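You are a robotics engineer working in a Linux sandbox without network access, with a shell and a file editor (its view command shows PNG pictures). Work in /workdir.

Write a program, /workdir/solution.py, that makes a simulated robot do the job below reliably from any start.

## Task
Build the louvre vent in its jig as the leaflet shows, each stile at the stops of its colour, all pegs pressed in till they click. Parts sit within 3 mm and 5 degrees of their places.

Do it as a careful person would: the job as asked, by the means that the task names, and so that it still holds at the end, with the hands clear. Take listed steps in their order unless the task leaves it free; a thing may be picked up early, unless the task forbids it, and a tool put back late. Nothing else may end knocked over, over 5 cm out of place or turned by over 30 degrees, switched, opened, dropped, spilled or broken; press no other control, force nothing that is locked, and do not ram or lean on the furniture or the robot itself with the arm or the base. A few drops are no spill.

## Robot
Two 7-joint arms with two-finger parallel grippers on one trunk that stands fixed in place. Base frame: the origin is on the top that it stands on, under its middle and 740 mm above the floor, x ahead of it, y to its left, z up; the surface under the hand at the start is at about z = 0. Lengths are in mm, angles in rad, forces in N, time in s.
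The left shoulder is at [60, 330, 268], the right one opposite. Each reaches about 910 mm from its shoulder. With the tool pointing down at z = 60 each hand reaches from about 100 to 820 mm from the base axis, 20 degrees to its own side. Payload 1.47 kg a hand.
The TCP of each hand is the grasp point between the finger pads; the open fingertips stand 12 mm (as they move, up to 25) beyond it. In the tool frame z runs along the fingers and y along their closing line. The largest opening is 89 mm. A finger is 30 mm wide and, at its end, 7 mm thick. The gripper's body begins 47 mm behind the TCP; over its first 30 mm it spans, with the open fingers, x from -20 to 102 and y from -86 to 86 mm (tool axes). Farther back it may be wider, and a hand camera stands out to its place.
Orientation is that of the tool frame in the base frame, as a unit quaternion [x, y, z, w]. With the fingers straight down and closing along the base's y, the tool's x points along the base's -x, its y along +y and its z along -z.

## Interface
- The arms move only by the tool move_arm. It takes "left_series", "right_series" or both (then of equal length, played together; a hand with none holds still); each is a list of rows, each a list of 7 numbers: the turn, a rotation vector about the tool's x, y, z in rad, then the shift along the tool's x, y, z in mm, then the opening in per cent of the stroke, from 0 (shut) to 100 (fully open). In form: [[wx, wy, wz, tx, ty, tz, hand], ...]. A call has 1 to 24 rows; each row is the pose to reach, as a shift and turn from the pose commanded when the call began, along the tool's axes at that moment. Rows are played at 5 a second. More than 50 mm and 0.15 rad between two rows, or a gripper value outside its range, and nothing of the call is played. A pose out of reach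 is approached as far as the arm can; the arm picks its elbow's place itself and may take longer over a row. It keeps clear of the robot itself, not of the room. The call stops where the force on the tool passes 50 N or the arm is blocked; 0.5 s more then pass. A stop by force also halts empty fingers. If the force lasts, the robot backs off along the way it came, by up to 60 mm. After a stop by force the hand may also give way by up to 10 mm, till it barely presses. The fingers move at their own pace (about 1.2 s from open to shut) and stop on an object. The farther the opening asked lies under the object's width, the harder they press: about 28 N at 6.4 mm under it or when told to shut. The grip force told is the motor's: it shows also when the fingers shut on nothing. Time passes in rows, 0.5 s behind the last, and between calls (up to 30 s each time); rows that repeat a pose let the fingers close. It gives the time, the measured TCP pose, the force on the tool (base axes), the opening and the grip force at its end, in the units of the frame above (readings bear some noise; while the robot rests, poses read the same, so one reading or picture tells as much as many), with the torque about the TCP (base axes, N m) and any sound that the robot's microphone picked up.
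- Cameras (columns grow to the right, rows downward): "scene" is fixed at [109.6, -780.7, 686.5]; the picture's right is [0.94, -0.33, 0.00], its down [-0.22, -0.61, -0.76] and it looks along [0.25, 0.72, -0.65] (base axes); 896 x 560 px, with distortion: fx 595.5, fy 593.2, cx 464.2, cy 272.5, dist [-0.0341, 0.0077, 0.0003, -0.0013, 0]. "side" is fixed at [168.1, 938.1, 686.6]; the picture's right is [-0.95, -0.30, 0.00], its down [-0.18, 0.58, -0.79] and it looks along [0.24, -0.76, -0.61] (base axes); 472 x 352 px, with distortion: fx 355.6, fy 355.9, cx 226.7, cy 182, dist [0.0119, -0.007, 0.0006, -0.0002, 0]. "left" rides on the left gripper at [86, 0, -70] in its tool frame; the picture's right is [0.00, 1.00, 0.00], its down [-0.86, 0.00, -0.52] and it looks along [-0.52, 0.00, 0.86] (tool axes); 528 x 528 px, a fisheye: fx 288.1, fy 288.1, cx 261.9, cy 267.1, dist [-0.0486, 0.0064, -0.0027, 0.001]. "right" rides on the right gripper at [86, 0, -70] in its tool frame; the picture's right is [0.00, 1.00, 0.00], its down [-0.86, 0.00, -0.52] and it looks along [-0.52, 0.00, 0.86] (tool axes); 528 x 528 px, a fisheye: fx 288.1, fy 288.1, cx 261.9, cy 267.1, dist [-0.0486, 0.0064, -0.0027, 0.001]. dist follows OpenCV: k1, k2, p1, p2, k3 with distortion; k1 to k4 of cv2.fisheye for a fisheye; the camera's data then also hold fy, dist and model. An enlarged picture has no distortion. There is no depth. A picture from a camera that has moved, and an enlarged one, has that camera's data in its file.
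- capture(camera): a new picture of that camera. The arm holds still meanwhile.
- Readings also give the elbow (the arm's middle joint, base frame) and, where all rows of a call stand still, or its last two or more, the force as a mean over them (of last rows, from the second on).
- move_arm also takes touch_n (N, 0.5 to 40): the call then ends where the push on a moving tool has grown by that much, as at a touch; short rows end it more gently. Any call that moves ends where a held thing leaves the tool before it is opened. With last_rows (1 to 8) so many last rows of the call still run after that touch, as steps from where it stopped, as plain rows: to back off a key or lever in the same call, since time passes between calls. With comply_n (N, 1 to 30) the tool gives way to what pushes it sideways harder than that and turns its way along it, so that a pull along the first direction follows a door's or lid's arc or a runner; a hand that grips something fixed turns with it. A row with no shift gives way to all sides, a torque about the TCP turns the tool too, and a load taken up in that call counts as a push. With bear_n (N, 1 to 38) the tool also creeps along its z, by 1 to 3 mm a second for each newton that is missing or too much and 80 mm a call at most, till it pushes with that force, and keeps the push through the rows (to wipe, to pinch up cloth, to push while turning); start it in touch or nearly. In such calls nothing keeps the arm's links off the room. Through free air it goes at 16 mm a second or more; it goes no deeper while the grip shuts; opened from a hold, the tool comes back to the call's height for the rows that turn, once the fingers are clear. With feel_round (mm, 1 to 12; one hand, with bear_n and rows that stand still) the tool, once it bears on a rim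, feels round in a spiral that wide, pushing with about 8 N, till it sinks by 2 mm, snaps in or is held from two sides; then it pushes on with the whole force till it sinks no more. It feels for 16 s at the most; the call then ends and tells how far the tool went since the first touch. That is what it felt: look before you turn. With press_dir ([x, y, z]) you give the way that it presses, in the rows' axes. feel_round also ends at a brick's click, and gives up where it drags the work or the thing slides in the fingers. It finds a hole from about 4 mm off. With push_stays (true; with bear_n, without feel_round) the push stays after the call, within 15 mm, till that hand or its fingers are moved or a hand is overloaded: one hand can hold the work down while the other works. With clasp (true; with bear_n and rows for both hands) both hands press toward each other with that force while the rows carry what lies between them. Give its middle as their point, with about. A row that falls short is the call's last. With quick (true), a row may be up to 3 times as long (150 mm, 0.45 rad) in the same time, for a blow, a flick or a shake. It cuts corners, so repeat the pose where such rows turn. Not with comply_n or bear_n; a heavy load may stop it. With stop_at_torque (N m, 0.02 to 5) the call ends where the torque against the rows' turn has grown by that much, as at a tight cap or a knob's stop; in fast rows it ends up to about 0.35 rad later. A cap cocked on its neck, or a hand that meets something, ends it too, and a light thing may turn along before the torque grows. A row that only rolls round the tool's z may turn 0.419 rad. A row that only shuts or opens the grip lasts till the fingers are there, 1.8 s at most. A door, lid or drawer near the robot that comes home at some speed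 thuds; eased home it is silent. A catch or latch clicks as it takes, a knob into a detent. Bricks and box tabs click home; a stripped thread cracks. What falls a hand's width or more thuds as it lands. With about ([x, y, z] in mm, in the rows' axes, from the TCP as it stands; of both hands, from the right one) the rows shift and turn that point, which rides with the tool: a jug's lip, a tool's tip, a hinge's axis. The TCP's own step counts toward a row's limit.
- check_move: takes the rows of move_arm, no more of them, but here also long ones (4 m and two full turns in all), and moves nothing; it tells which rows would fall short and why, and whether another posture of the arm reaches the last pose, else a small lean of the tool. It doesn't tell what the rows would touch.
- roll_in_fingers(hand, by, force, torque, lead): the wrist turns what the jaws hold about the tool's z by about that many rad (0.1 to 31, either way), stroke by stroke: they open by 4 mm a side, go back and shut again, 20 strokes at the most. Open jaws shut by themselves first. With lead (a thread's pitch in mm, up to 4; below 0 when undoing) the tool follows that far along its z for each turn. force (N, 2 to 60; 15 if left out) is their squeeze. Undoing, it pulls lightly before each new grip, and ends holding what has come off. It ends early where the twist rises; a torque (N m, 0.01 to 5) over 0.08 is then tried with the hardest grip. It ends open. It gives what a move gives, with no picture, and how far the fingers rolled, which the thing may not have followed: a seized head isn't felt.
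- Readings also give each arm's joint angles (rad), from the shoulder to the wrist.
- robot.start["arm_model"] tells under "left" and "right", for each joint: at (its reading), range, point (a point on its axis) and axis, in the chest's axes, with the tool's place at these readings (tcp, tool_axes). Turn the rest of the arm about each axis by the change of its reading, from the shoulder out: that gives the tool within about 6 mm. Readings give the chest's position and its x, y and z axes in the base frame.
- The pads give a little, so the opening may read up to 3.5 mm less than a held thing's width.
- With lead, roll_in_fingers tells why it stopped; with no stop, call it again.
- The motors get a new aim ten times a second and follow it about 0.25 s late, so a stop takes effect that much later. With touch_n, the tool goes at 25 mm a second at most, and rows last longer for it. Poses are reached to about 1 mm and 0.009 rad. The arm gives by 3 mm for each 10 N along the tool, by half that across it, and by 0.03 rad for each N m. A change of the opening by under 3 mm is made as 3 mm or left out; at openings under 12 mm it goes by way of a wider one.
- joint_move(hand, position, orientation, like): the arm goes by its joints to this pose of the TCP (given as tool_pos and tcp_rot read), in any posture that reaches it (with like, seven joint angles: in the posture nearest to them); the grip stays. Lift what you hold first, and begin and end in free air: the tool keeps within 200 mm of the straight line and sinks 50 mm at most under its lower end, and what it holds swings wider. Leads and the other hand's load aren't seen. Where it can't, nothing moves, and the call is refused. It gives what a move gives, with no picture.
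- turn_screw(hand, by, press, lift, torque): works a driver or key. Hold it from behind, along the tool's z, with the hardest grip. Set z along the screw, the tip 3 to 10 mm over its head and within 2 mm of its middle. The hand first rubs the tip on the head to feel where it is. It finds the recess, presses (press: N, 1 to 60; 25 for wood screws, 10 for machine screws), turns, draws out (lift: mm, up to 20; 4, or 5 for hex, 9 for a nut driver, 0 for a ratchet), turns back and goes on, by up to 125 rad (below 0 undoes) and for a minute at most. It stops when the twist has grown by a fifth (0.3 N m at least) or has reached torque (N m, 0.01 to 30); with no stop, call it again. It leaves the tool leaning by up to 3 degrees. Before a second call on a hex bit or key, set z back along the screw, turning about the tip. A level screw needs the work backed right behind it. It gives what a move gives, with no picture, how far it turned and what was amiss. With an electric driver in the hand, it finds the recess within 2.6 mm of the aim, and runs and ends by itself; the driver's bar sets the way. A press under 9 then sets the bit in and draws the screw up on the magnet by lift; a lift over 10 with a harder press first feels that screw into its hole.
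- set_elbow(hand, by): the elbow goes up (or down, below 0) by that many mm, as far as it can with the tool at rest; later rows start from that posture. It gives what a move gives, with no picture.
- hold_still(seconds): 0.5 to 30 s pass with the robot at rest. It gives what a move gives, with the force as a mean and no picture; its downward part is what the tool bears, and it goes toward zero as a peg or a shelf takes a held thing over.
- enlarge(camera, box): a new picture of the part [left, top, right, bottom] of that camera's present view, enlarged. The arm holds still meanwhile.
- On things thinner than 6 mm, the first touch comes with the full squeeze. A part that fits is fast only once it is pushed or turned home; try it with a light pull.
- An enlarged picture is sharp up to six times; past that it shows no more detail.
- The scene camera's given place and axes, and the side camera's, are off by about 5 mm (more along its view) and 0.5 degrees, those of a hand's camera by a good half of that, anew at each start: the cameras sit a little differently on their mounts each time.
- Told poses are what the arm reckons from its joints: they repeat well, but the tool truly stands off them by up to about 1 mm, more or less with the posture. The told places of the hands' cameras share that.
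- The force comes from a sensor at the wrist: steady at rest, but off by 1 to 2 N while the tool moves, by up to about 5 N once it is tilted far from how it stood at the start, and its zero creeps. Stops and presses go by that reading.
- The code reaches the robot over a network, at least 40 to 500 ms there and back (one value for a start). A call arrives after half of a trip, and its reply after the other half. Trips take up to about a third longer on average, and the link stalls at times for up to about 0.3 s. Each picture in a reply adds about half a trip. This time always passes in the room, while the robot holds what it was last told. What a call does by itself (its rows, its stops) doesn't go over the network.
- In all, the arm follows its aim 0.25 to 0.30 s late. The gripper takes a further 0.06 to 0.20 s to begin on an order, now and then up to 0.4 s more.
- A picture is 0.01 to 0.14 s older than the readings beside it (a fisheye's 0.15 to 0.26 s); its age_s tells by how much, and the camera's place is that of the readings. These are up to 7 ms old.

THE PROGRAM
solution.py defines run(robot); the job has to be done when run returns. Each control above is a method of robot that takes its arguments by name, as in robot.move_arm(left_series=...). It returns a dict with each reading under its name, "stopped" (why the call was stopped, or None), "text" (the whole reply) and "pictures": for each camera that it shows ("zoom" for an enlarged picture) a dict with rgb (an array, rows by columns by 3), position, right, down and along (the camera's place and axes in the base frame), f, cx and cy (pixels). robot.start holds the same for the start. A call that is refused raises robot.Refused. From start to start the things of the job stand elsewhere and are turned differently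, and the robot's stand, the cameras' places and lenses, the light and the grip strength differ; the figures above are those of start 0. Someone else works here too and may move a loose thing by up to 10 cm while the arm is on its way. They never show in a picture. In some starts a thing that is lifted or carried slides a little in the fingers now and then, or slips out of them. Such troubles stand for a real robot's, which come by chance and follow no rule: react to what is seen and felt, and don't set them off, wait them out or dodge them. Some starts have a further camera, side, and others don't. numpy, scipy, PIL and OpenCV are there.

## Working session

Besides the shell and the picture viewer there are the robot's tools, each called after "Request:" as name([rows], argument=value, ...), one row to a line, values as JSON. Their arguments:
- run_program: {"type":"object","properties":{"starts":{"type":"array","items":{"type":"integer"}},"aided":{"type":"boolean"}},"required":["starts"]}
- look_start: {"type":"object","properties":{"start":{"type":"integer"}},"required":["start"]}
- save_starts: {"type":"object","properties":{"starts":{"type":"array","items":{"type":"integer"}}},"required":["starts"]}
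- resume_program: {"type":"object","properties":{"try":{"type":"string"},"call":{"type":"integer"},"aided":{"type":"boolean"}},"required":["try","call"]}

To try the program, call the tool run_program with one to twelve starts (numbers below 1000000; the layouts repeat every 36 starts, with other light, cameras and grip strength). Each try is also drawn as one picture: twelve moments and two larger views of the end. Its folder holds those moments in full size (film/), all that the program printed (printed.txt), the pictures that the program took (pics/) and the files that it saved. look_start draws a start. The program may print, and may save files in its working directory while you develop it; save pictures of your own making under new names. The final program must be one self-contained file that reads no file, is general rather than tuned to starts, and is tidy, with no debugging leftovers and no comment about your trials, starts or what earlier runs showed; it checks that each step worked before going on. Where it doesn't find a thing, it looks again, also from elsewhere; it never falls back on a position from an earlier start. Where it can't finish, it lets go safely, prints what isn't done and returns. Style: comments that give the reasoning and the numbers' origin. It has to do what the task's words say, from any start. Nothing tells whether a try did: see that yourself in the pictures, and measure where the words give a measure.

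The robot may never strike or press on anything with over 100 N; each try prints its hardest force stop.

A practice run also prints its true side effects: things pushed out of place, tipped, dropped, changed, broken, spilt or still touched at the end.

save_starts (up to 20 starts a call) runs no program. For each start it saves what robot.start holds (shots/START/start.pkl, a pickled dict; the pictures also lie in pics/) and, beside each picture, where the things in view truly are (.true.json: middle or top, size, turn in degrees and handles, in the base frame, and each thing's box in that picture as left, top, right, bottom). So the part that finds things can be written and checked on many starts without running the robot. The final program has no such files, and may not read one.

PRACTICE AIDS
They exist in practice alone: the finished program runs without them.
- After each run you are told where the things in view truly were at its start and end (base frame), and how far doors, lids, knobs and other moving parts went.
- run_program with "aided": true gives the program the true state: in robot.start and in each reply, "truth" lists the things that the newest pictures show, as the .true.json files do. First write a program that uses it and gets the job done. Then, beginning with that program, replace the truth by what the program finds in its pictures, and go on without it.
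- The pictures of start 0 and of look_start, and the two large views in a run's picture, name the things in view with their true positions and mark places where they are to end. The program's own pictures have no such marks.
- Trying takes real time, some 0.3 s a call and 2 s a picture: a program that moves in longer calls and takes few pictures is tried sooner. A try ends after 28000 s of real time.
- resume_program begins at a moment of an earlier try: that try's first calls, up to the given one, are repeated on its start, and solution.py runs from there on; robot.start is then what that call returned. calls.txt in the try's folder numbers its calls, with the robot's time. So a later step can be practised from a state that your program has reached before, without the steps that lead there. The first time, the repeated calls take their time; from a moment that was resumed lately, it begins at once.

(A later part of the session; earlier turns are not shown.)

```bash
cd /workdir && wc -l src/*.py && cat src/e_arm.py
```

```text
    93 src/a_head.py
   339 src/b0_shape.py
   181 src/c_vision.py
   142 src/d_find.py
   232 src/e_arm.py
   571 src/f_bench.py
   790 src/g_steps.py
    12 src/h_run.py
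  2360 total

# ---------------------------------------------------------------------------------------------
# One arm. It takes and gives poses in the jig's frame, once it has been told where that is.
# ---------------------------------------------------------------------------------------------

class Arm:
    WRIST = 220.0       # the wrist lies about this far behind the TCP
    GIVE = np.array([0.15, 0.15, 0.3])      # mm for each newton, along the tool's axes

    def __init__(self, robot, side):
        self.robot, self.side = robot, side
        self.origin, self.mount = np.eye(4), np.eye(4)
        self.clicks = 0
        self.read(robot.start)
        self.aim, self.trust, self.opening = self.told, 1, self.gap
        chest = pose(robot.start["chest position"], np.array(robot.start["chest axes"]).T)
        model = robot.start["arm_model"][side]
        self.told_shoulder = apply(chest, model["point"][1])
        self.told_neighbour = apply(chest, robot.start["arm_model"]["left" if side == "right" else "right"]["point"][1])
        self.sense = float(np.sign(model["axis"][0][2]))        # one arm is the other's mirror image
        picture = robot.start["pictures"][side]
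        self.tint = bench_tint(picture["rgb"])
        self.first_view = self.view_of(picture)
        self.camera = inv(self.told) @ self.first_view.told
        self.load = self.grip = None        # the thing in the fingers, and the tool's pose in it
        self.width = 0.0                    # what the opening read when it was gripped
        self.taken_from = None

    def read(self, reply):
        def reading(name):
            return np.array(reply[f"{self.side}_{name}"], float)

        self.told = pose(reading("tool_pos"), Rotation.from_quat(reading("tcp_rot")).as_matrix())
        self.force, self.gap, self.elbow = reading("force"), float(reading("finger_gap")), reading("elbow")
        self.joints = reading("joint angles")
        self.stopped, self.fell_short = reply["stopped"], "out of reach" in reply["text"]
        self.clicks += any(sound in str(reply.get("heard")) for sound in ("snap", "click"))

    @property
    def tool(self):
        return inv(self.origin) @ self.told

    @property
    def aimed(self):
        return inv(self.origin) @ self.aim

    @property
    def shoulder(self):
        return apply(inv(self.origin), self.told_shoulder)

    def posture(self, tool):
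        """The tool's lean, its yaw, the last joint's twist, and the wrist as seen from the shoulder.

        The last joint ends where the camera points back at the shoulder, so the yaw is counted
        on from the opposite side: a way between two such yaws never passes that end.
        """
        fingers = tool[:3, 2]
        lean = unit(np.cross(-EZ, fingers)) * np.arccos(np.clip(-fingers[2], -1, 1))
        wrist = tool[:3, 3] - self.WRIST * fingers - self.shoulder
        outward = np.arctan2(wrist[1], wrist[0]) - np.pi
        twist = wrap(yaw_of(turn(-lean) @ tool @ DOWN) - outward)
        return lean, outward + twist, twist, wrist

    def cramp(self, tool):
        """By how many mm a pose lies too near the shoulder; below 0 if it does not.

        check_move finds an upright tool in reach from about 190 mm off the shoulder. But once the
        wrist's bending joint (by the arm's model, 247 mm behind the TCP and 76 mm aside) is within
        168 mm of it, the elbow is bent to its end and swings far out. An arm that stands well to
        the jig's right has furniture there.
        """
        fingers = tool[:3, 2]
        behind = tool[:3, 3] - 247 * fingers - self.shoulder
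        joint = behind - 76 * unit(behind - fingers * (fingers @ behind))
        folded = 168 - np.linalg.norm(np.maximum(joint, (-np.inf, -np.inf, 0)))
        return max(172 - np.hypot(*self.posture(tool)[3][:2]), folded if self.hemmed else -np.inf)

    @property
    def hemmed(self):
        return self.shoulder[1] < -200

    def strain(self, tool):
        """How awkward a pose is: 0 in the middle of the arm's ranges, infinite well outside."""
        _, _, twist, wrist = self.posture(tool)
        cramp, far = self.cramp(tool), np.linalg.norm(wrist)
        spot = apply(self.origin, wrist + self.shoulder)[:2]
        near = min(np.linalg.norm(spot - self.told_neighbour[:2]), np.linalg.norm(spot) + 70)
        # check_move finds an upright tool in reach up to about 710 mm off the shoulder. It keeps
        # the wrist some 200 mm from the other shoulder, and 130 from the pole between them.
        if cramp > 0 or far > 745 or abs(twist) > 2.9 or near < 200:
            return np.inf
        return (max(0, 78 + cramp) / 30 + max(0, 38 + cramp) / 10 + max(0, far - 520) / 50
                + max(0, abs(twist) - 2) * 3 + abs(twist) / 10 + max(0, 290 - near) / 20
                + max(0, tool[:3, 2] @ self.outward(tool) - 0.15) * 3)

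    def outward(self, tool):
        return unit((tool[:3, 3] - self.shoulder) * (1, 1, 0))

    def drawn_in(self, tool):
        """The pose with the fingers no longer leaning away from the shoulder. Leaning that way they
        line up with the forearm, and a tool that is led round that line ends with its wrist flipped."""
        outward = self.outward(tool)
        angle = max(0, np.arctan2(tool[:3, 2] @ outward, -tool[2, 2]))
        drawn = pose(tool[:3, 3]) @ turn(np.cross(EZ, outward), angle) @ pose(rotation=tool[:3, :3])
        return drawn if self.strain(drawn) < np.inf else tool

    def blend(self, start, end, part):
        """The pose that part of the way (0 to 1) from start to end."""
        (lean0, yaw0), (lean1, yaw1) = self.posture(start)[:2], self.posture(end)[:2]
        return (pose(start[:3, 3] + part * (end[:3, 3] - start[:3, 3])) @ turn(lean0 + part * (lean1 - lean0))
                @ turn(EZ, yaw0 + part * (yaw1 - yaw0)) @ DOWN)

    def between(self, poses, stride, swing):
        """Poses from the first to the last, by way of the others, at most stride mm and swing rad apart."""
        path = []
        for start, end in zip(poses, poses[1:]):
            (lean0, yaw0), (lean1, yaw1) = self.posture(start)[:2], self.posture(end)[:2]
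            angle = np.hypot(np.linalg.norm(lean1 - lean0) * 1.3, yaw1 - yaw0)
            count = int(np.ceil(max(apart(start, end) / stride, angle / swing, 1)))
            path += [self.blend(start, end, (k + 1) / count) for k in range(count)]
        return path

    def rows(self, path):
        rows, last = [], np.zeros(3)
        for tool in path:
            spin, way = np.split(to_six(inv(self.aimed) @ tool), 2)
            # Past half a turn a rotation vector flips, and the arm would read that as turning back.
            last = min(spin, spin - 2 * np.pi * unit(spin), key=lambda vector: np.linalg.norm(vector - last))
            rows.append([*last.tolist(), *way.tolist(), min(100.0, self.opening / FULL_GAP * 100)])
        return {self.side + "_series": rows}

    def detour(self, start, end):
        """Half way between two poses, but 380 mm from the shoulder: clear of the arm's own foot."""
        hub = self.blend(start, end, 0.5)
        out = hub[:2, 3] - self.shoulder[:2]
        return shift(*(380 * unit(out) - out)) @ hub

    def can_follow(self, poses):
        path = self.between([self.aimed, *poses], 2000, 1.2)
        try:
            return "fall short" not in self.robot.check_move(**self.rows(path))["text"]
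        except self.robot.Refused:
            return False

    def reaches(self, poses):
        """Whether the arm gets to the first pose, straight or round about, and on through the others."""
        return self.can_follow(poses) or self.can_follow([self.detour(self.aimed, poses[0]), *poses])

    def move(self, *poses, opening=None, stride=40.0, **how):
        """Go through the poses. False if a touch, a force or the end of its reach stopped the arm."""
        self.opening = self.opening if opening is None else float(opening)
        path = self.between([self.aimed, *poses], stride, 0.12)
        for first in range(0, len(path), 24):
            part = path[first:first + 24]
            self.read(self.robot.move_arm(**self.rows(part), **how))
            # Rows count from the last aim, which is not told. It is known as long as moves run
            # to their end; after a stop it is guessed from the pose and the force. Each pose
            # reached in free air then refines it: their mean evens out the joints' coarse steps.
            self.aim = self.origin @ part[-1]
            if self.stopped or "bear_n" in how:
                self.aim, self.trust = self.told @ shift(*(-self.GIVE * (self.force @ self.told[:3, :3]))), 0
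            elif self.fell_short or (apart(self.aim, self.told) > 4 and np.linalg.norm(self.force) < 6):
                self.fell_short |= apart(self.aim, self.told) > 8
                self.aim, self.trust = self.told, 0
            elif np.linalg.norm(self.force) < 3 and not how:
                self.trust = min(self.trust + 1, 6)
                self.aim = self.aim @ from_six(to_six(inv(self.aim) @ self.told) / self.trust)
            if self.load and self.gap < self.width - 3:
                raise Gone(f"the {self.load.shape.name} slipped out of the fingers")
            if self.stopped or self.fell_short:
                return False
        return True

    def set_gap(self, opening):
        self.move(self.aimed, opening=opening)

    def raise_elbow(self):
        """Turns of the tool drag the elbow aside and down, until joints come to their ends."""
        wrist = apply(self.told, (0, 0, -self.WRIST)) - self.told_shoulder
        elbow = self.elbow - self.told_shoulder
        if abs(unit(np.cross(EZ, wrist)) @ unit(elbow - unit(wrist) * (unit(wrist) @ elbow))) > (0.25 if self.hemmed else 0.35):
            self.read(self.robot.set_elbow(hand=self.side, by=250))

    def sweep(self, *poses, opening=None):
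        """A long move. A swinging arm leaves its elbow behind, where it may meet the room, so
        the elbow is raised each time the wrist has gone about half a radian round the shoulder,
        and every few rows where room is short."""
        path, part = self.between([self.aimed, *poses], 40, 0.12), []
        for tool in path:
            part.append(tool)
            start, end = self.posture(self.aimed)[3][:2], self.posture(tool)[3][:2]
            swung = np.linalg.norm(end - start) > 0.45 * np.linalg.norm(start)
            if tool is path[-1] or swung or (self.hemmed and len(part) >= (4 if self.cramp(tool) > -60 else 8)):
                before = self.aimed
                if not self.move(*part, opening=opening):
                    if self.stopped:
                        trouble = Trouble(f"the {self.side} hand was stopped on its way: {self.stopped}")
                        self.move(before)
                        self.raise_elbow()
                        raise trouble
                    return
                self.raise_elbow()
                part = []

    @property
    def wound(self):
        """The upper arm has rolled over, or the wrist has flipped. The joints then work near their ends."""
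        return abs(self.joints[2]) > 2 or abs(self.joints[4]) > 1.6 or self.joints[5] < 0

    def unwind(self):
        """Bring the joints to the middle of their ranges, with the tool where it is, high up."""
        _, _, twist, wrist = self.posture(self.tool)
        like = [self.sense * float(np.arctan2(wrist[1], wrist[0])), 0, 0, 2.0, 0, 1.5, self.sense * float(twist)]
        self.read(self.robot.joint_move(hand=self.side, position=self.told[:3, 3].tolist(), like=like,
                                        orientation=Rotation.from_matrix(self.told[:3, :3]).as_quat().tolist()))
        self.aim, self.trust = self.told, 0

    def view_of(self, picture):
        fingers = [(self.tool @ middle, half + 1.0) for middle, half in hand_boxes(self.gap)[:7]]
        return View(picture, inv(self.origin), self.mount, fingers, self.tint)

    def look(self, points=None):
        """A new picture; an enlarged one of the points, if some are given."""
        if points is None:
            return self.view_of(self.robot.capture(camera=self.side)["pictures"][self.side])
        pixels = self.first_view.project(apply(inv(self.tool @ self.camera), points))
        width = self.first_view.rgb.shape[1]
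        half = np.clip(np.ptp(pixels, axis=0).max() / 2 + 15, width / 12, width / 3)
        middle = np.clip((pixels.min(0) + pixels.max(0)) / 2, half + 1, width - half - 1)
        frame = np.round(np.r_[middle - half, middle + half]).astype(int).tolist()
        return self.view_of(self.robot.enlarge(camera=self.side, box=frame)["pictures"]["zoom"])
```

```bash
cd /workdir && cat src/f_bench.py | head -330
```

```text
# ---------------------------------------------------------------------------------------------
# The bench: what stands on it, and how a hand gets about without touching it
# ---------------------------------------------------------------------------------------------

class Thing:
    def __init__(self, shape, place, fixed=False):
        self.shape, self.place = shape, place
        self.fixed = fixed      # part of the room, or already in its place in the vent
        self.clicked = False
        self.views = []         # of a thing that rests at an unknown height and tilt: where it was found

    @property
    def middle(self):
        return apply(self.place, self.shape.middle)

    @property
    def top(self):
        """The level of the face that is up; at its middle, if the thing is tilted."""
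        return self.middle[2] + ((self.shape.body(1e4) - self.shape.middle) @ upward(self.place)).max()

    @property
    def standing(self):
        return self.place[2, 2] > 0.9

    @property
    def faces(self):
        """The faces by which a long part can be lifted, the most upward first. A slat that
        stands or slants may be in a slot or in its grooves, and only comes out by its edge."""
        if self.shape is SLAT and self.place[2, 2] > 0.6:
            return [EZ]
        faces = sorted((EY, -EY, EZ, -EZ), key=lambda face: -self.place[2, :3] @ face)
        return [face for face in faces if self.place[2, :3] @ face > 0.45]

    def solids(self, grow=0.0):
        return self.shape.solids(self.place, grow)


# How a thing can rest: its pose but for x, y and yaw, the height of its top, and the share of its
# edges that a true find shows (look-alikes stay below it).
Rest = namedtuple("Rest", "pose top share")
RESTS = {
    RED_STILE: [Rest(np.eye(4), 40, 0.6)],
    BLUE_STILE: [Rest(np.eye(4), 40, 0.6)],
    RAIL: [Rest(np.eye(4), 40, 0.62)],
    SLAT: [Rest(shift(z=30), 52, 0.55)],
    BLOCK: [Rest(np.eye(4), BLOCK_TOP, 0.6)],
    BEAD: [Rest(np.eye(4), 12, 0.65)],
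    CORNER_PEG: [Rest(shift(z=5) @ turn(EY, np.pi / 2) @ shift(z=-27), 5, 0.68)],
    BUTTON_PEG: [Rest(shift(7, 0, 7.85) @ turn(EY, np.radians(79)) @ shift(z=-26), 6, 0.52),    # on tip and head
                 Rest(shift(7, 0, 8) @ turn(EY, np.pi / 2) @ shift(z=-26), 8, 0.52)],           # on its head's side
}


def rolled(shape, half_height, quarters):
    return Rest(shift(z=half_height) @ turn(EX, quarters * np.pi / 2) @ shift(z=-shape.middle[2]), 2 * half_height, 0.58)


FALLEN = {shape: rests[:1] for shape, rests in RESTS.items()}       # how it can rest after a fall
FALLEN[SLAT] = [rolled(SLAT, 4, 1), Rest(shift(z=18), 40, 0.58)]
FALLEN[RAIL] += [rolled(RAIL, 15, 1), rolled(RAIL, 20, 2)]
for stile in (RED_STILE, BLUE_STILE):
    FALLEN[stile] += [rolled(stile, 16, 1), rolled(stile, 16, -1), rolled(stile, 20, 2)]
for peg in (CORNER_PEG, BUTTON_PEG):        # one that slips out upright may land on its flat tip
    FALLEN[peg].append(Rest(np.eye(4), peg.length, 0.58))
LEVELS = (0, PLATE, 24, 38, FRAME_TOP, FRAME_TOP + 12)      # tops that a part may fall on
SURE = 0.8      # the mark of a fallen thing that is plainly seen; look-alikes stay well below it
KIT = {RED_STILE: 1, BLUE_STILE: 1, RAIL: 2, SLAT: 5, BLOCK: 1, BEAD: 2, CORNER_PEG: 4, BUTTON_PEG: 4}


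def in_axes_of(place, turns, shifts):
    """A spread that is given about and along the bench's axes, in the axes of a thing."""
    mix = place[:3, :3].T ** 2
    return np.sqrt(np.r_[mix @ np.square(turns), mix @ np.square(shifts)])


class Bench:
    def __init__(self, robot):
        self.both = [Arm(robot, side) for side in ("right", "left")]
        self.arms = self.both           # those that can work at the jig
        self.back = np.inf              # the hands keep in front of this x
        self.active = None
        self.things = []

    def all(self, shape, fixed=None):
        return [thing for thing in self.things if thing.shape is shape and fixed in (None, thing.fixed)]

    def solids(self, *but, seen=np.eye(4)):
        """The boxes of all things but some, for what they hide. seen is where the jig appears."""
        return [(seen @ middle, half) for thing in self.things if thing not in but and thing.shape is not POST
                for middle, half in thing.solids(-0.25)]

    # ----- Getting about

    def room(self, tool, gap, but=None, load=()):
        """How far the hand, and the boxes that it carries, stay from all other things."""
        boxes = [*hand_boxes(gap), *load]
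        middles = np.array([(tool @ middle)[:3, 3] for middle, _ in boxes])
        spans = np.array([np.abs((tool @ middle)[:3, :3]) @ half for middle, half in boxes])
        heights = (middles - spans)[:, 2]
        # The fingers may come down to the bench itself, within its error and that of what they are to take.
        if heights[:4].min() < min(0, but.shape.lowest(but.place) if but else 0) - 1:
            return heights.min()
        room = min(60, heights[4:].min(), self.back - (middles + spans)[:, 0].max())
        for thing in self.things:
            if thing is not but and np.linalg.norm(thing.place[:3, 3] - tool[:3, 3]) < thing.shape.radius + 330:
                centre = apply(inv(tool), thing.place[:3, 3])[None]
                near = [one for one in (load if thing.shape is POST else boxes)
                        if distances(centre, [one])[0] < thing.shape.radius + room]
                if near:
                    room = min(room, distances(apply(inv(tool) @ thing.place, thing.shape.skin), near).min())
                if near and room < 12:      # a finger's corner may point between the skin's points
                    room = min(room, distances(apply(tool, finger_corners(gap)), thing.solids()).min())
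        return room

    def peg_routes(self, arm, goal, load):
        """A peg that slips out must neither fall between the slats nor roll far. So it is carried
        round the vent, not over it, and as low as things allow."""
        def tip(tool):
            return (tool @ inv(arm.grip))[:3, 3]

        parts, lines = np.linspace(0, 1, 20), []
        ring = [(x, y) for x in (-140, 140) for y in (-165, 165, tip(goal)[1])]
        for vias in itertools.chain(*(itertools.permutations(ring, count) for count in range(3))):
            corners = np.array([tip(arm.aimed)[:2], *vias, tip(goal)[:2]])
            marks = np.r_[0, np.cumsum(np.linalg.norm(np.diff(corners, axis=0), axis=1))]
            line = np.array([np.interp(parts * marks[-1], marks, values) for values in corners.T]).T
            over_vent = ramp((np.abs(line) - (107, 132)).max(1), 25, -25).mean()
            lines.append((marks[-1] * (1 + 6 * over_vent), len(lines), line))
        turning = [arm.blend(arm.drawn_in(arm.aimed), arm.drawn_in(goal), part) for part in parts]
        for _, _, line in sorted(lines)[:3]:
            level = [pose((*spot, 0) - tip(tool)) @ tool for spot, tool in zip(line, turning)]
            heights = [next((z for z in range(25, 200, 15) if self.room(shift(z=z) @ tool, arm.gap, arm.load, load) >= 20),
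                            np.inf) for tool in level]
            if max(heights) < np.inf:
                way = [shift(z=z) @ tool for z, tool in zip(ndimage.maximum_filter1d(heights, 3), level)]
                if max(map(arm.strain, way)) < np.inf:
                    yield way + [goal]

    def routes(self, arm, goal, gap):
        """Ways up, across and down: first the low ones that keep 25 mm from everything, then the freest."""
        load = arm.load.shape.solids(inv(arm.grip)) if arm.load else ()
        start, tight = arm.aimed, []
        short = apart(start, goal) < 150 and angle_apart(start, goal) < 0.3
        if apart(start, goal) < 12 and angle_apart(start, goal) < 0.1:
            yield [goal]
        if arm.load and isinstance(arm.load.shape, Peg):
            yield from self.peg_routes(arm, goal, load)
        for height, round_about in itertools.product((110, 140, 170, 230, 340), (False, True)):
            up, down = (shift(z=max(0, height - end[2, 3])) @ end for end in (start, goal))
            across = (up, down) if short else (arm.drawn_in(up), arm.drawn_in(down))
            way = [up, across[0], *[arm.detour(*across)] * round_about, across[1], down]
            way = [tool for tool, after in zip(way, [*way[1:], goal]) if not np.allclose(tool, after, atol=0.02)] + [goal]
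            steps = [tool for tool in arm.between([up, *way], 35, 0.3) if apart(tool, start) > 20 < apart(tool, goal)]
            room = min([self.room(tool, gap, arm.load, load) for tool in steps], default=60)
            cramped = any(arm.cramp(tool) > 0 for tool in steps)
            way = [tool for tool in way if apart(tool, start) > 1 and apart(tool, goal) > 1] + [goal]
            if room >= 25 and not cramped:
                yield way
            else:
                tight.append((min(room, 25) - 10 * cramped, -len(tight), way))
        tight.sort(reverse=True)
        yield from (way for room, _, way in tight if room >= min(8, tight[0][0]))

    def travel(self, arm, goal, opening=None):
        self.use(arm)
        for _ in range(3):
            routes = self.routes(arm, goal, max(arm.gap, opening or 0))
            first = next(routes)
            way = next(filter(arm.can_follow, itertools.chain([first], routes)), first)
            arm.sweep(*way, goal, opening=opening)      # the last pose twice, to come to rest
            arm.raise_elbow()
            if apart(arm.tool, goal) < 2.5 and angle_apart(arm.tool, goal) < 0.03:
                return
        raise Trouble(f"the {arm.side} hand fell short of its aim")

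    def park(self, arm):
        """Out to the arm's own side, 330 mm up: higher than the leaflets, clear of the other arm."""
        bearing = 1.0 if arm.side == "left" else -1.0
        goal = inv(arm.origin) @ flat(*arm.told_shoulder[:2], 330, bearing) @ shift(330) @ HALF_TURN @ DOWN
        for _ in range(3):
            if apart(arm.tool, goal) > 20:
                routes = self.routes(arm, goal, arm.gap)
                first = next(routes)
                arm.sweep(*next(filter(arm.can_follow, itertools.chain([first], routes)), first))
                arm.raise_elbow()

    def use(self, arm):
        """One arm works at a time."""
        if arm is not self.active:
            for other in self.both:
                if other is not arm:
                    self.park(other)
            self.active = arm

    def view_pose(self, arm, point, distance, yaw, slant):
        """The camera looks at the point from that far, slant rad off the plumb line."""
        tool = turn(EZ, yaw) @ turn(EY, np.arctan2(-arm.camera[0, 2], arm.camera[2, 2]) - slant) @ DOWN
        return pose(point - distance * (tool @ arm.camera)[:3, 2] - (tool @ arm.camera)[:3, 3]) @ tool

    def look_over(self, point, height):
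        """Bring a camera over a point, or as near to that as a hand gets. Returns its arm, or None."""
        options = []
        for arm, yaw, back in itertools.product(self.arms, np.arange(12) * np.pi / 6, (0, 70, 140, 210)):
            spot = point[:2] + back * unit(arm.shoulder[:2] + (380, 0) - point[:2])
            # The hand hides what lies far toward the fingers, so the point is kept 12 degrees
            # from the camera's plumb line.
            tool = flat(*spot, height + CAMERA_AT[2], yaw) @ shift(CAMERA_AT[0] - 0.2 * height) @ DOWN
            cost = arm.strain(tool) + back / 25 + 2.5 * (arm is not self.active) + angle_apart(arm.tool, tool) / 4
            options.append((cost, len(options), arm, tool))
        for cost, _, arm, tool in sorted(options):
            if cost < np.inf and self.room(tool, FULL_GAP) > 25:
                self.use(arm)
                if arm.reaches([tool]):
                    with contextlib.suppress(Trouble):      # a view from short of it will do
                        self.travel(arm, tool, FULL_GAP)
                    return arm
        return None

    # ----- The jig, and each camera's calibration on it

    def jig_views(self):
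        """The pictures from the start, then new ones from high up, near and far from each shoulder."""
        for arm in self.arms:
            yield arm.first_view
        for arm, (x, y) in itertools.product(self.arms, ((340, -200), (340, 100), (480, -100))):
            side = 1 if arm.side == "left" else -1
            self.travel(arm, flat(*(arm.shoulder[:2] + (x, y * side)), 380, np.pi) @ DOWN, FULL_GAP)
            yield arm.look()

    def find_jig(self):
        """From here on, all poses are in the jig's frame."""
        for view in self.jig_views():
            plan = Plan(view, view.eye + 100 * view.frame[:3, 2], 420, PLATE, 2.0)
            for guess in itertools.islice(plan.search(JIG, np.eye(4), 0.04), 2):
                guess = max(guess, guess @ HALF_TURN, key=lambda place: plan.looks_like(JIG, place, np.mean))
                place, share = fit([view], JIG, guess, [0.005, 0.005, 0.04, 5, 5, 4], 5)
                if share > 0.55 and plan.looks_like(JIG, place, np.mean) > 0.3:
                    origin = flat(*place[:2, 3], 0, yaw_of(place))
                    for arm in self.arms:
                        arm.origin = origin
                    feet = [(0, 0)] + [arm.told_shoulder[:2] for arm in self.arms]
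                    self.things = [Thing(JIG, np.eye(4), True)]
                    self.things += [Thing(POST, inv(origin) @ shift(*foot), True) for foot in feet]
                    return
        raise Trouble("the jig was not found")

    def find_leaflet(self):
        """It is the one tall thing near the work. Until it is found, the hands stay above it."""
        for spot in ((60, 0), (100, -150), (100, 150)):
            arm = self.look_over(np.array(spot, float), 420)
            if arm is None:
                continue
            view = arm.look()
            plan = Plan(view, (150, spot[1]), 400, 0, 3.0)
            for guess in itertools.islice(plan.search(LEAFLET, np.eye(4), 0.03), 3):
                place, share = fit([view], LEAFLET, guess, [0.002, 0.03, 0.04, 20, 20, 1], 18)
                if share > 0.78:
                    self.things.append(Thing(LEAFLET, place, True))
                    self.back = place[0, 3] + LEAFLET_FOOT      # a wall stands somewhere behind it
                    return
        raise Trouble("the leaflet was not found")

    def calibrate(self, arm):
        """The camera's true place on the hand, and the jig's in this arm's reckoning.

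        The jig is measured from several sides and slants. Only the right camera place makes all
        these measurements agree. False if the arm does not get to enough of these views.
        """
        outward = np.arctan2(*-arm.shoulder[1::-1]) + np.pi
        cameras, jigs = [], []
        for twist, slant in ((1.7, 0.15), (1.7, 0.85), (0, 0.55), (0, 0.1), (-1.7, 0.15), (-1.7, 0.85)):
            tools = [self.view_pose(arm, PLATE * EZ + np.r_[out * unit(-arm.shoulder[:2]), 0], 270, outward + twist, slant)
                     for out in (0, 50, -50, 100)]
            tool = min(tools, key=arm.strain)
            if arm.strain(tool) == np.inf or self.room(tool, FULL_GAP) < 25:
                continue
            self.use(arm)
            if not arm.reaches([tool]):
                continue
            self.travel(arm, tool, FULL_GAP)
            view, others = arm.look(), self.solids(*self.all(JIG))
            place, _ = fit([view], JIG, np.eye(4), [0.02] * 3 + [8] * 3, 10, others)
            place, share = fit([view], JIG, place, [0.02] * 3 + [8] * 3, 2, others)
            if share > 0.45:
                cameras.append(view.told)
                jigs.append(inv(view.frame) @ place)
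        if len(jigs) < 4:
            return False

        def misses(twelve):
            mount, origin = from_six(twelve[:6]), arm.origin @ from_six(twelve[6:])
            errors = [to_six(inv(origin) @ camera @ mount @ jig) / ([0.002] * 3 + [0.4] * 3)
                      for camera, jig in zip(cameras, jigs)]
            return np.concatenate([*errors, twelve[:6] / ([0.006] * 3 + [4] * 3)])

        twelve = np.zeros(12)
        for loss in ("soft_l1", "cauchy"):      # the second all but ignores a view that was misread
            twelve = optimize.least_squares(misses, twelve, x_scale=([0.01] * 3 + [1] * 3) * 2, loss=loss, f_scale=2).x
        arm.mount, arm.origin = from_six(twelve[:6]), arm.origin @ from_six(twelve[6:])
        note("calib", arm.side, len(jigs), twelve[:3] * 1000, twelve[3:6], twelve[6:9] * 1000, twelve[9:], np.abs(misses(np.r_[twelve[:6], np.zeros(6)]))[:-6].reshape(-1, 6).max(1))
        return True

    # ----- The loose parts

    def guesses_for(self, view, thing):
        """Poses near a resting thing's own to start fits from, since a fit may catch a wrong edge."""
        shape = thing.shape
        if not isinstance(shape, Peg):
            return [thing.place @ shift(x, y) for x, y in ((0, 0), (0, 3.5), (0, -3.5), (6, 0), (-6, 0), (0, 7), (0, -7))]
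        if thing.standing or thing.views:
            return [thing.place @ shift(x, y) for x, y in itertools.product((0, 2.5, -2.5), repeat=2)]
        # A lying peg rolls, and its shadow is as dark as itself: it is searched for anew.
        plan, middle = Plan(view, thing.middle, 1.1 * shape.length, thing.middle[2], 0.6), shift(z=shape.length / 2)
        finds = []
        for rest in RESTS[shape]:
            places = itertools.islice(plan.search(shape, rest.pose, 0.07), 4)
            finds += [place @ middle for place in places if apart(place @ middle, thing.place @ middle) < 15][:1]
        if shape is CORNER_PEG:     # its two ends look much alike
            finds += [place @ turn(EX, np.pi) for place in finds]
        return [place @ shift(y=aside) @ turn(EX, swing) @ inv(middle)
                for aside in (0, 1.3, -1.3, 2.6, -2.6) for swing in (0, 0.08, -0.08) for place in finds] or [thing.place]

    def measure(self, view, thing, reach, widely=False, but=None):
        """Fit a resting thing anew. Returns its pose and the share of its edges that were found."""
        spin = min(0.1, reach / thing.shape.radius)
        in_hole = isinstance(thing.shape, Peg) and thing.standing
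        tilt, rise = (0.1, 6) if thing.views else (0.05, 2) if in_hole else (0.01, 1)
        spread = in_axes_of(thing.place, (tilt, tilt, spin), (reach, reach, rise))
        if thing.shape is SLAT and thing.standing and not thing.views:
```

```bash
cd /workdir && sed -n 330,571p src/f_bench.py
```

```text
        if thing.shape is SLAT and thing.standing and not thing.views:
            spread[[0, 1, 5]] = 0.06, 0, 1.5        # its slot in the rack lets it lean, but holds it level
        guesses = self.guesses_for(view, thing) if widely else [thing.place]
        views = [view] + [other for other in thing.views if other is not view]
        return best_fit(views, thing.shape, guesses, spread, reach, self.solids(thing, but))

    def overlaps(self, shape, place, depth=1.5):
        """The things that this one would be sunk into, with its skin or with its very core."""
        skin, core = apply(place, shape.skin), np.array([middle[:3, 3] for middle, _ in shape.solids(place)])
        return [thing for thing in self.things if (thing.shape, shape) != (RACK, SLAT)
                and ((distances(skin, thing.solids()) < -depth).mean() > 0.03 or distances(core, thing.solids()).min() < -1)]

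    def look_at(self, arm, thing):
        if isinstance(thing.shape, Peg):
            return arm.look(apply(thing.place, thing.shape.body(1e4) * 1.3))
        return arm.look()

    def search(self, arm, view, shape, centre, radius):
        """Add to the known things what the view shows of this shape."""
        small = isinstance(shape, Peg)
        for rest in RESTS[shape]:
            plan, known = Plan(view, centre, radius, rest.top, 1.25 if small else 2.0), self.solids()
            guesses = (Thing(shape, guess) for guess in plan.search(shape, rest.pose, 0.13 if small else 0.04))
            guesses = (thing for thing in itertools.islice(guesses, 60)
                       if not hidden(np.array([[*thing.middle[:2], rest.top]]), view.eye, known)[0])
            finds = []
            for thing in itertools.islice(guesses, KIT[shape] + 4):
                thing.place, share = self.measure(view, thing, 2.0 if small else 5.0)
                looks = plan.looks_like(shape, thing.place)
                in_sight = view.sees(apply(thing.place, shape.skin)).mean()
                note("cand", shape.name, thing.middle, share, looks, in_sight) if share > 0.4 and looks > 0.1 else 0
                if share > (0.42 if small else rest.share) and looks > 0.25 and in_sight > 0.85 and thing.middle[0] < self.back:
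                    finds.append((share + looks / 4, len(finds), thing))
            for _, _, thing in sorted(finds, reverse=True):
                if len(self.all(shape)) == KIT[shape] or self.overlaps(shape, thing.place):
                    continue
                if small:
                    # A peg is only some 30 pixels long, and shadows pass for one. Enlarged, they don't.
                    close = self.look_at(arm, thing)
                    thing.place, share = self.measure(close, thing, 1.5, widely=True)
                    note("close", thing.middle, share)
                    show(close, [thing], "close")
                    if share < rest.share or self.overlaps(shape, thing.place):
                        continue
                self.things.append(thing)

    def fallen_guesses(self, view, shape, centre):
        """The likeliest poses for each way in which the shape can rest, at each level."""
        small, known = isinstance(shape, Peg), [(middle, half + 2) for middle, half in self.solids()]
        for rest, level in itertools.product(FALLEN[shape], LEVELS):
            plan = Plan(view, centre, 150 + shape.radius, level + rest.top, 1.25 if small else 2.0)
            places = itertools.islice(plan.search(shape, shift(z=level) @ rest.pose, 0.13 if small else 0.04), 30)
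            yield from itertools.islice((place for place in places if not hidden(
                np.array([[*apply(place, shape.middle)[:2], plan.z + 3]]), view.eye, known)[0]),
                1 + KIT[shape] - len(self.all(shape)))

    def settle(self, thing):
        """Fit a long thing to all its views: one view leaves open how high it lies and how it is
        tilted. So it is lifted and swung about its top, again and again while that helps."""
        share, others = 0.0, self.solids()
        rolls = (0.4, 0.8) if thing.shape is SLAT else (0.4,)
        for _ in range(4):
            ray, along = unit(thing.middle - thing.views[-1].eye), thing.place[:3, 0]
            top = pose((*thing.middle[:2], thing.top))
            swings = [0.15 * np.cross(EZ, along), *np.outer(rolls, along)]
            guesses = [pose(far * ray) @ top @ turn(swing) @ inv(top) @ thing.place
                       for swing in [0 * along, *swings, *np.negative(swings)] for far in (0, 9, -9)]
            spread = in_axes_of(thing.place, (0.2, 0.2, 0.06), (6, 6, 10))
            thing.place = best_fit(thing.views, thing.shape, guesses, spread, 6.0, others)[0]
            before, (thing.place, share) = share, fit(thing.views, thing.shape, thing.place, spread, 3.0, others)
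            if not max(before + 0.03, 0.3) < share < 0.75:
                break

    def known_edges(self, view):
        """The edges of all known things in a view: their points, pixels, tangents, and how well they show."""
        edges = [(np.zeros((0, 3)), np.zeros((0, 2)), np.zeros((0, 2)), np.zeros(0))]
        for thing in self.things:
            points, pixels, tangents, scale, _ = drawn_edges(view, thing.shape, thing.place, self.solids(thing))
            edges.append((apply(thing.place, points), pixels, tangents, edge_marks(view, pixels, tangents, scale)))
        return [np.concatenate(column) for column in zip(*edges)]

    def own_share(self, view, thing, known):
        """The share of a find's edges that show. Edges that belong to known things count for
        little. Those that show where it should hide them count against it, as do ends out of sight."""
        points, known_pixels, known_tangents, known_marks = known
        _, pixels, tangents, scale, lengthwise = drawn_edges(view, thing.shape, thing.place, self.solids(thing))
        marks = edge_marks(view, pixels, tangents, np.maximum(0.25 * scale, 1.0))
        ways = (known_pixels - pixels[:, None]) / scale[:, None, None]
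        along, across = (np.abs(np.einsum("ikc,ic->ik", ways, axis)) for axis in (tangents, tangents[:, ::-1] * (1, -1)))
        borrowed = ((across < 1.3) & (along < 2.5) & (np.abs(tangents @ known_tangents.T) > 0.97)).any(1)
        through = known_marks[hidden(points, view.eye, thing.solids(-1.5))]
        share = share_of(np.where(borrowed, np.minimum(marks, 0.35), marks), lengthwise)
        share *= 1 - 0.4 * overshoot(view, thing.shape, thing.place, self.solids(thing))
        unseen = 1 - view.sees(apply(thing.place, thing.shape.body(1e4))).mean()
        return share - 0.6 * np.maximum(through - 0.3, 0).sum() / (len(through) + 8) - 0.4 * unseen

    def search_fallen(self, arm, views, shape, centre, hints):
        """What may have come to rest anywhere near centre, on its side or on other things, each
        with a mark. hints are poses in a seat or a slot that it may have dropped into."""
        small, view, rough = isinstance(shape, Peg), views[-1], []
        known = [self.known_edges(one) for one in views]
        hints = [hint for hint in hints if view.sees(hint[None, :3, 3])[0]]
        for guess in hints + list(self.fallen_guesses(view, shape, centre)):
            thing = Thing(shape, guess)
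            thing.views = [view]
            thing.place, share = self.measure(view, thing, 2.0 if small else 6.0)
            if share > 0.25 and self.could_rest(thing, hints, 12):
                rough.append((self.own_share(view, thing, known[-1]) + self.colour_mark(view, thing) / 3, len(rough), thing))
        finds, tried = [], []
        for _, _, thing in sorted(rough, reverse=True):
            corners = apply(thing.place, shape.body(1e4))
            if len(tried) == 8 or any(np.linalg.norm(corners[:, None] - other, axis=2).min(1).max() < 5 for other in tried):
                continue
            tried.append(corners)
            if small:
                thing.views = [self.look_at(arm, thing)]
                thing.place, _ = self.measure(thing.views[0], thing, 1.5, widely=True)
                share = self.own_share(thing.views[0], thing, self.known_edges(thing.views[0]))
            else:
                thing.views = list(views)
                self.settle(thing)
                share = np.mean([self.own_share(one, thing, edges) for one, edges in zip(views, known)])
            looks = self.colour_mark(view, thing)
            note("fallen", shape.name, to_six(thing.place), share, looks, self.could_rest(thing, hints, 3.5), self.would_topple(thing))
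            if share > 0.35 and looks > 0.2 and self.could_rest(thing, hints, 3.5):
                finds.append((share + looks / 5 - 0.15 * self.would_topple(thing), thing))
        return finds

    def colour_mark(self, view, thing):
        if isinstance(thing.shape, Peg) and thing.standing:
            return 0.5      # its colours do not show from above
        plan = Plan(view, thing.middle, thing.shape.radius + 40, thing.top, 1.25 if isinstance(thing.shape, Peg) else 2.0)
        # Only its tag tells one stile from the other, so none of its colours may be amiss.
        return plan.looks_like(thing.shape, thing.place, min if thing.standing and not thing.shape.symmetric else np.mean)

    def could_rest(self, thing, hints, slack):
        """Whether the thing is borne by something and sunk into nothing, within slack mm."""
        points, sunk = apply(thing.place, thing.shape.skin), self.overlaps(thing.shape, thing.place, slack)
        if any(apart(thing.place, hint) < 8 and abs(thing.place[:3, 2] @ hint[:3, 2]) > 0.97 for hint in hints):
            # Holes and grooves are not left out of the boxes, so a part in its seat overlaps them.
            return not any(other.shape is thing.shape for other in sunk)
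        lowest = points[:, 2].min()
        return not sunk and lowest > -slack and min(lowest, distances(points, self.solids()).min()) < slack

    def would_topple(self, thing):
        """Whether the thing's middle lies clearly outside the points that may bear it."""
        points = apply(thing.place, thing.shape.skin)
        heights = np.minimum(points[:, 2], distances(points, self.solids(thing)))
        feet = points[heights < max(heights.min(), 0) + 3.5, :2].astype(np.float32)
        return cv2.pointPolygonTest(cv2.convexHull(feet), thing.middle[:2].tolist(), True) < -4

    def search_block(self):
        """Which pegs stand in the block's holes."""
        for block in self.all(BLOCK):
            arm = self.look_over(block.middle, 210)
            view = arm.look(np.vstack([apply(shift(z=z) @ block.place, BLOCK.body(1e4)) for z in (0, 38)]))
            block.place = max((self.measure(view, Thing(BLOCK, block.place @ spin), 4.0, but=block) for spin in (np.eye(4), HALF_TURN)),
                              key=lambda result: result[1])[0]
            top = np.median(view.brightness(apply(block.place, [(x, 0, BLOCK_TOP) for x in BLOCK_HOLES])))
            for x, y in itertools.product(BLOCK_HOLES, (18, -18)):
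                foot = block.place @ shift(x, y, BLOCK_FLOOR)
                # A pale peg fills its hole with light; a black one shows by its outline.
                light = np.median(view.brightness(apply(foot, lattice(box(-2, 2, -2, 2, 12, 12), 2)))) / top
                share = fit([view], BUTTON_PEG, foot, [0.03, 0.03, 0, 0.7, 0.7, 0.7], 1.5, block.solids(-0.25))[1]
                shape = CORNER_PEG if y > 0 and light > 0.45 else BUTTON_PEG if share > 0.5 else None
                note("hole", x, y, light, share)
                if shape in self.missing(KIT) and self.overlaps(shape, foot) in ([], [block]):
                    self.things.append(Thing(shape, foot))

    def missing(self, shapes):
        return [shape for shape in shapes if len(self.all(shape)) < KIT[shape]]

    def survey(self, shapes, near, height, looks):
        """Look over a point, then over the bench round it, until nothing of these shapes is missing."""
        grid = np.array(list(itertools.product((-120, 60, 240), (-440, -250, 0, 250, 440))), float)
        near = np.array(near[:2], float)
        spots = sorted((spot for spot in grid if np.linalg.norm(spot - near) > 60),
                       key=lambda spot: np.linalg.norm(spot - near))
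        for spot in [near, *spots][:looks]:
            if not self.missing(shapes):
                break
            arm = self.look_over(spot, height)
            view = arm and arm.look()
            for shape in self.missing(shapes) if arm else ():
                self.search(arm, view, shape, spot, 1.1 * height)

    def find_again(self, lost, hints):
        """Look for a thing that was moved or fell: from above its last place, then from round about."""
        shape, count, small = lost.shape, len(self.all(lost.shape)), isinstance(lost.shape, Peg)
        if small and lost.standing and distances(lost.place[None, :3, 3], [
                one for block in self.all(BLOCK) for one in block.solids()])[0] < 0:
            # It stood in the block, which may have been moved with all that stands in it.
            self.things = [thing for thing in self.things if thing.shape is not BLOCK
                           and (thing.fixed or not isinstance(thing.shape, Peg) or not thing.standing)]
            self.survey([BLOCK], lost.middle, 300, 5)
            self.search_block()
        views, finds = [], []
        for aside in ((-60, 50), (20, -30), (-70, -110), (70, 110), (-130, 60), (90, -120)):
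            if len(self.all(shape)) > count or any(mark > SURE for mark, _ in finds):
                break
            centre = max([(0.6, lost), *finds], key=lambda find: find[0])[1].middle
            arm = self.look_over(centre[:2] + aside, 270)
            if not arm:
                continue
            view = arm.look()
            views = [*views[-1:], view]
            # Whatever moved this thing may have moved its neighbours.
            for thing in [thing for thing in self.things if not thing.fixed and apart(thing.place, lost.place) < 160]:
                if (not (isinstance(thing.shape, Peg) and thing.standing) and thing.shape is not BLOCK
                        and view.sees(apply(thing.place, thing.shape.skin)).all()
                        and not self.confirm(arm, thing, 3.0, widely=not isinstance(thing.shape, Peg), view=view)):
                    self.things.remove(thing)
                    count -= thing.shape is shape
            for other in self.missing(KIT):
                if other is not shape or small:
                    self.search(arm, view, other, lost.middle, 300)
            # A long part's height takes two views to tell; a peg's shows by its size when enlarged.
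            if len(self.all(shape)) <= count and (len(views) > 1 or small):
                finds += self.search_fallen(arm, views, shape, centre, hints)
        if small and len(self.all(shape)) <= count and not any(mark > SURE for mark, _ in finds):
            self.survey([shape], lost.middle, 300, 16)      # it may have rolled a long way
        for mark, thing in sorted(finds, key=lambda find: -find[0]):
            # More than one is missing where the rack was moved; then all of them show equally well.
            if (shape in self.missing(KIT) and (mark > SURE or len(self.all(shape)) <= count)
                    and not any(other.shape is shape for other in self.overlaps(shape, thing.place))):
                self.things.append(thing)
                show(thing.views[-1], [thing], "fallen")

    def confirm(self, arm, thing, reach, widely=False, view=None, least=0.5):
        """Measure a resting thing from where the hand is. False if it is not there any more."""
        if view is None or isinstance(thing.shape, Peg):
            view = self.look_at(arm, thing)
        place, share = self.measure(view, thing, reach, widely)
        if thing.views:     # they help to place it, but only the new view tells that it is still there
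            share = fit([view], thing.shape, place, np.zeros(6), reach, self.solids(thing))[1]
        note("confirm", thing.shape.name, arm.side, share, to_six(inv(thing.place) @ place))
        show(view, [Thing(thing.shape, place)], "take")
        # A pale peg hardly stands out from its block, nor a fallen part from the vent.
        if share > min(least, 0.3 if thing.shape is CORNER_PEG and thing.standing else 0.4 if thing.views else 1):
            thing.place = place
            return True
        return False
```

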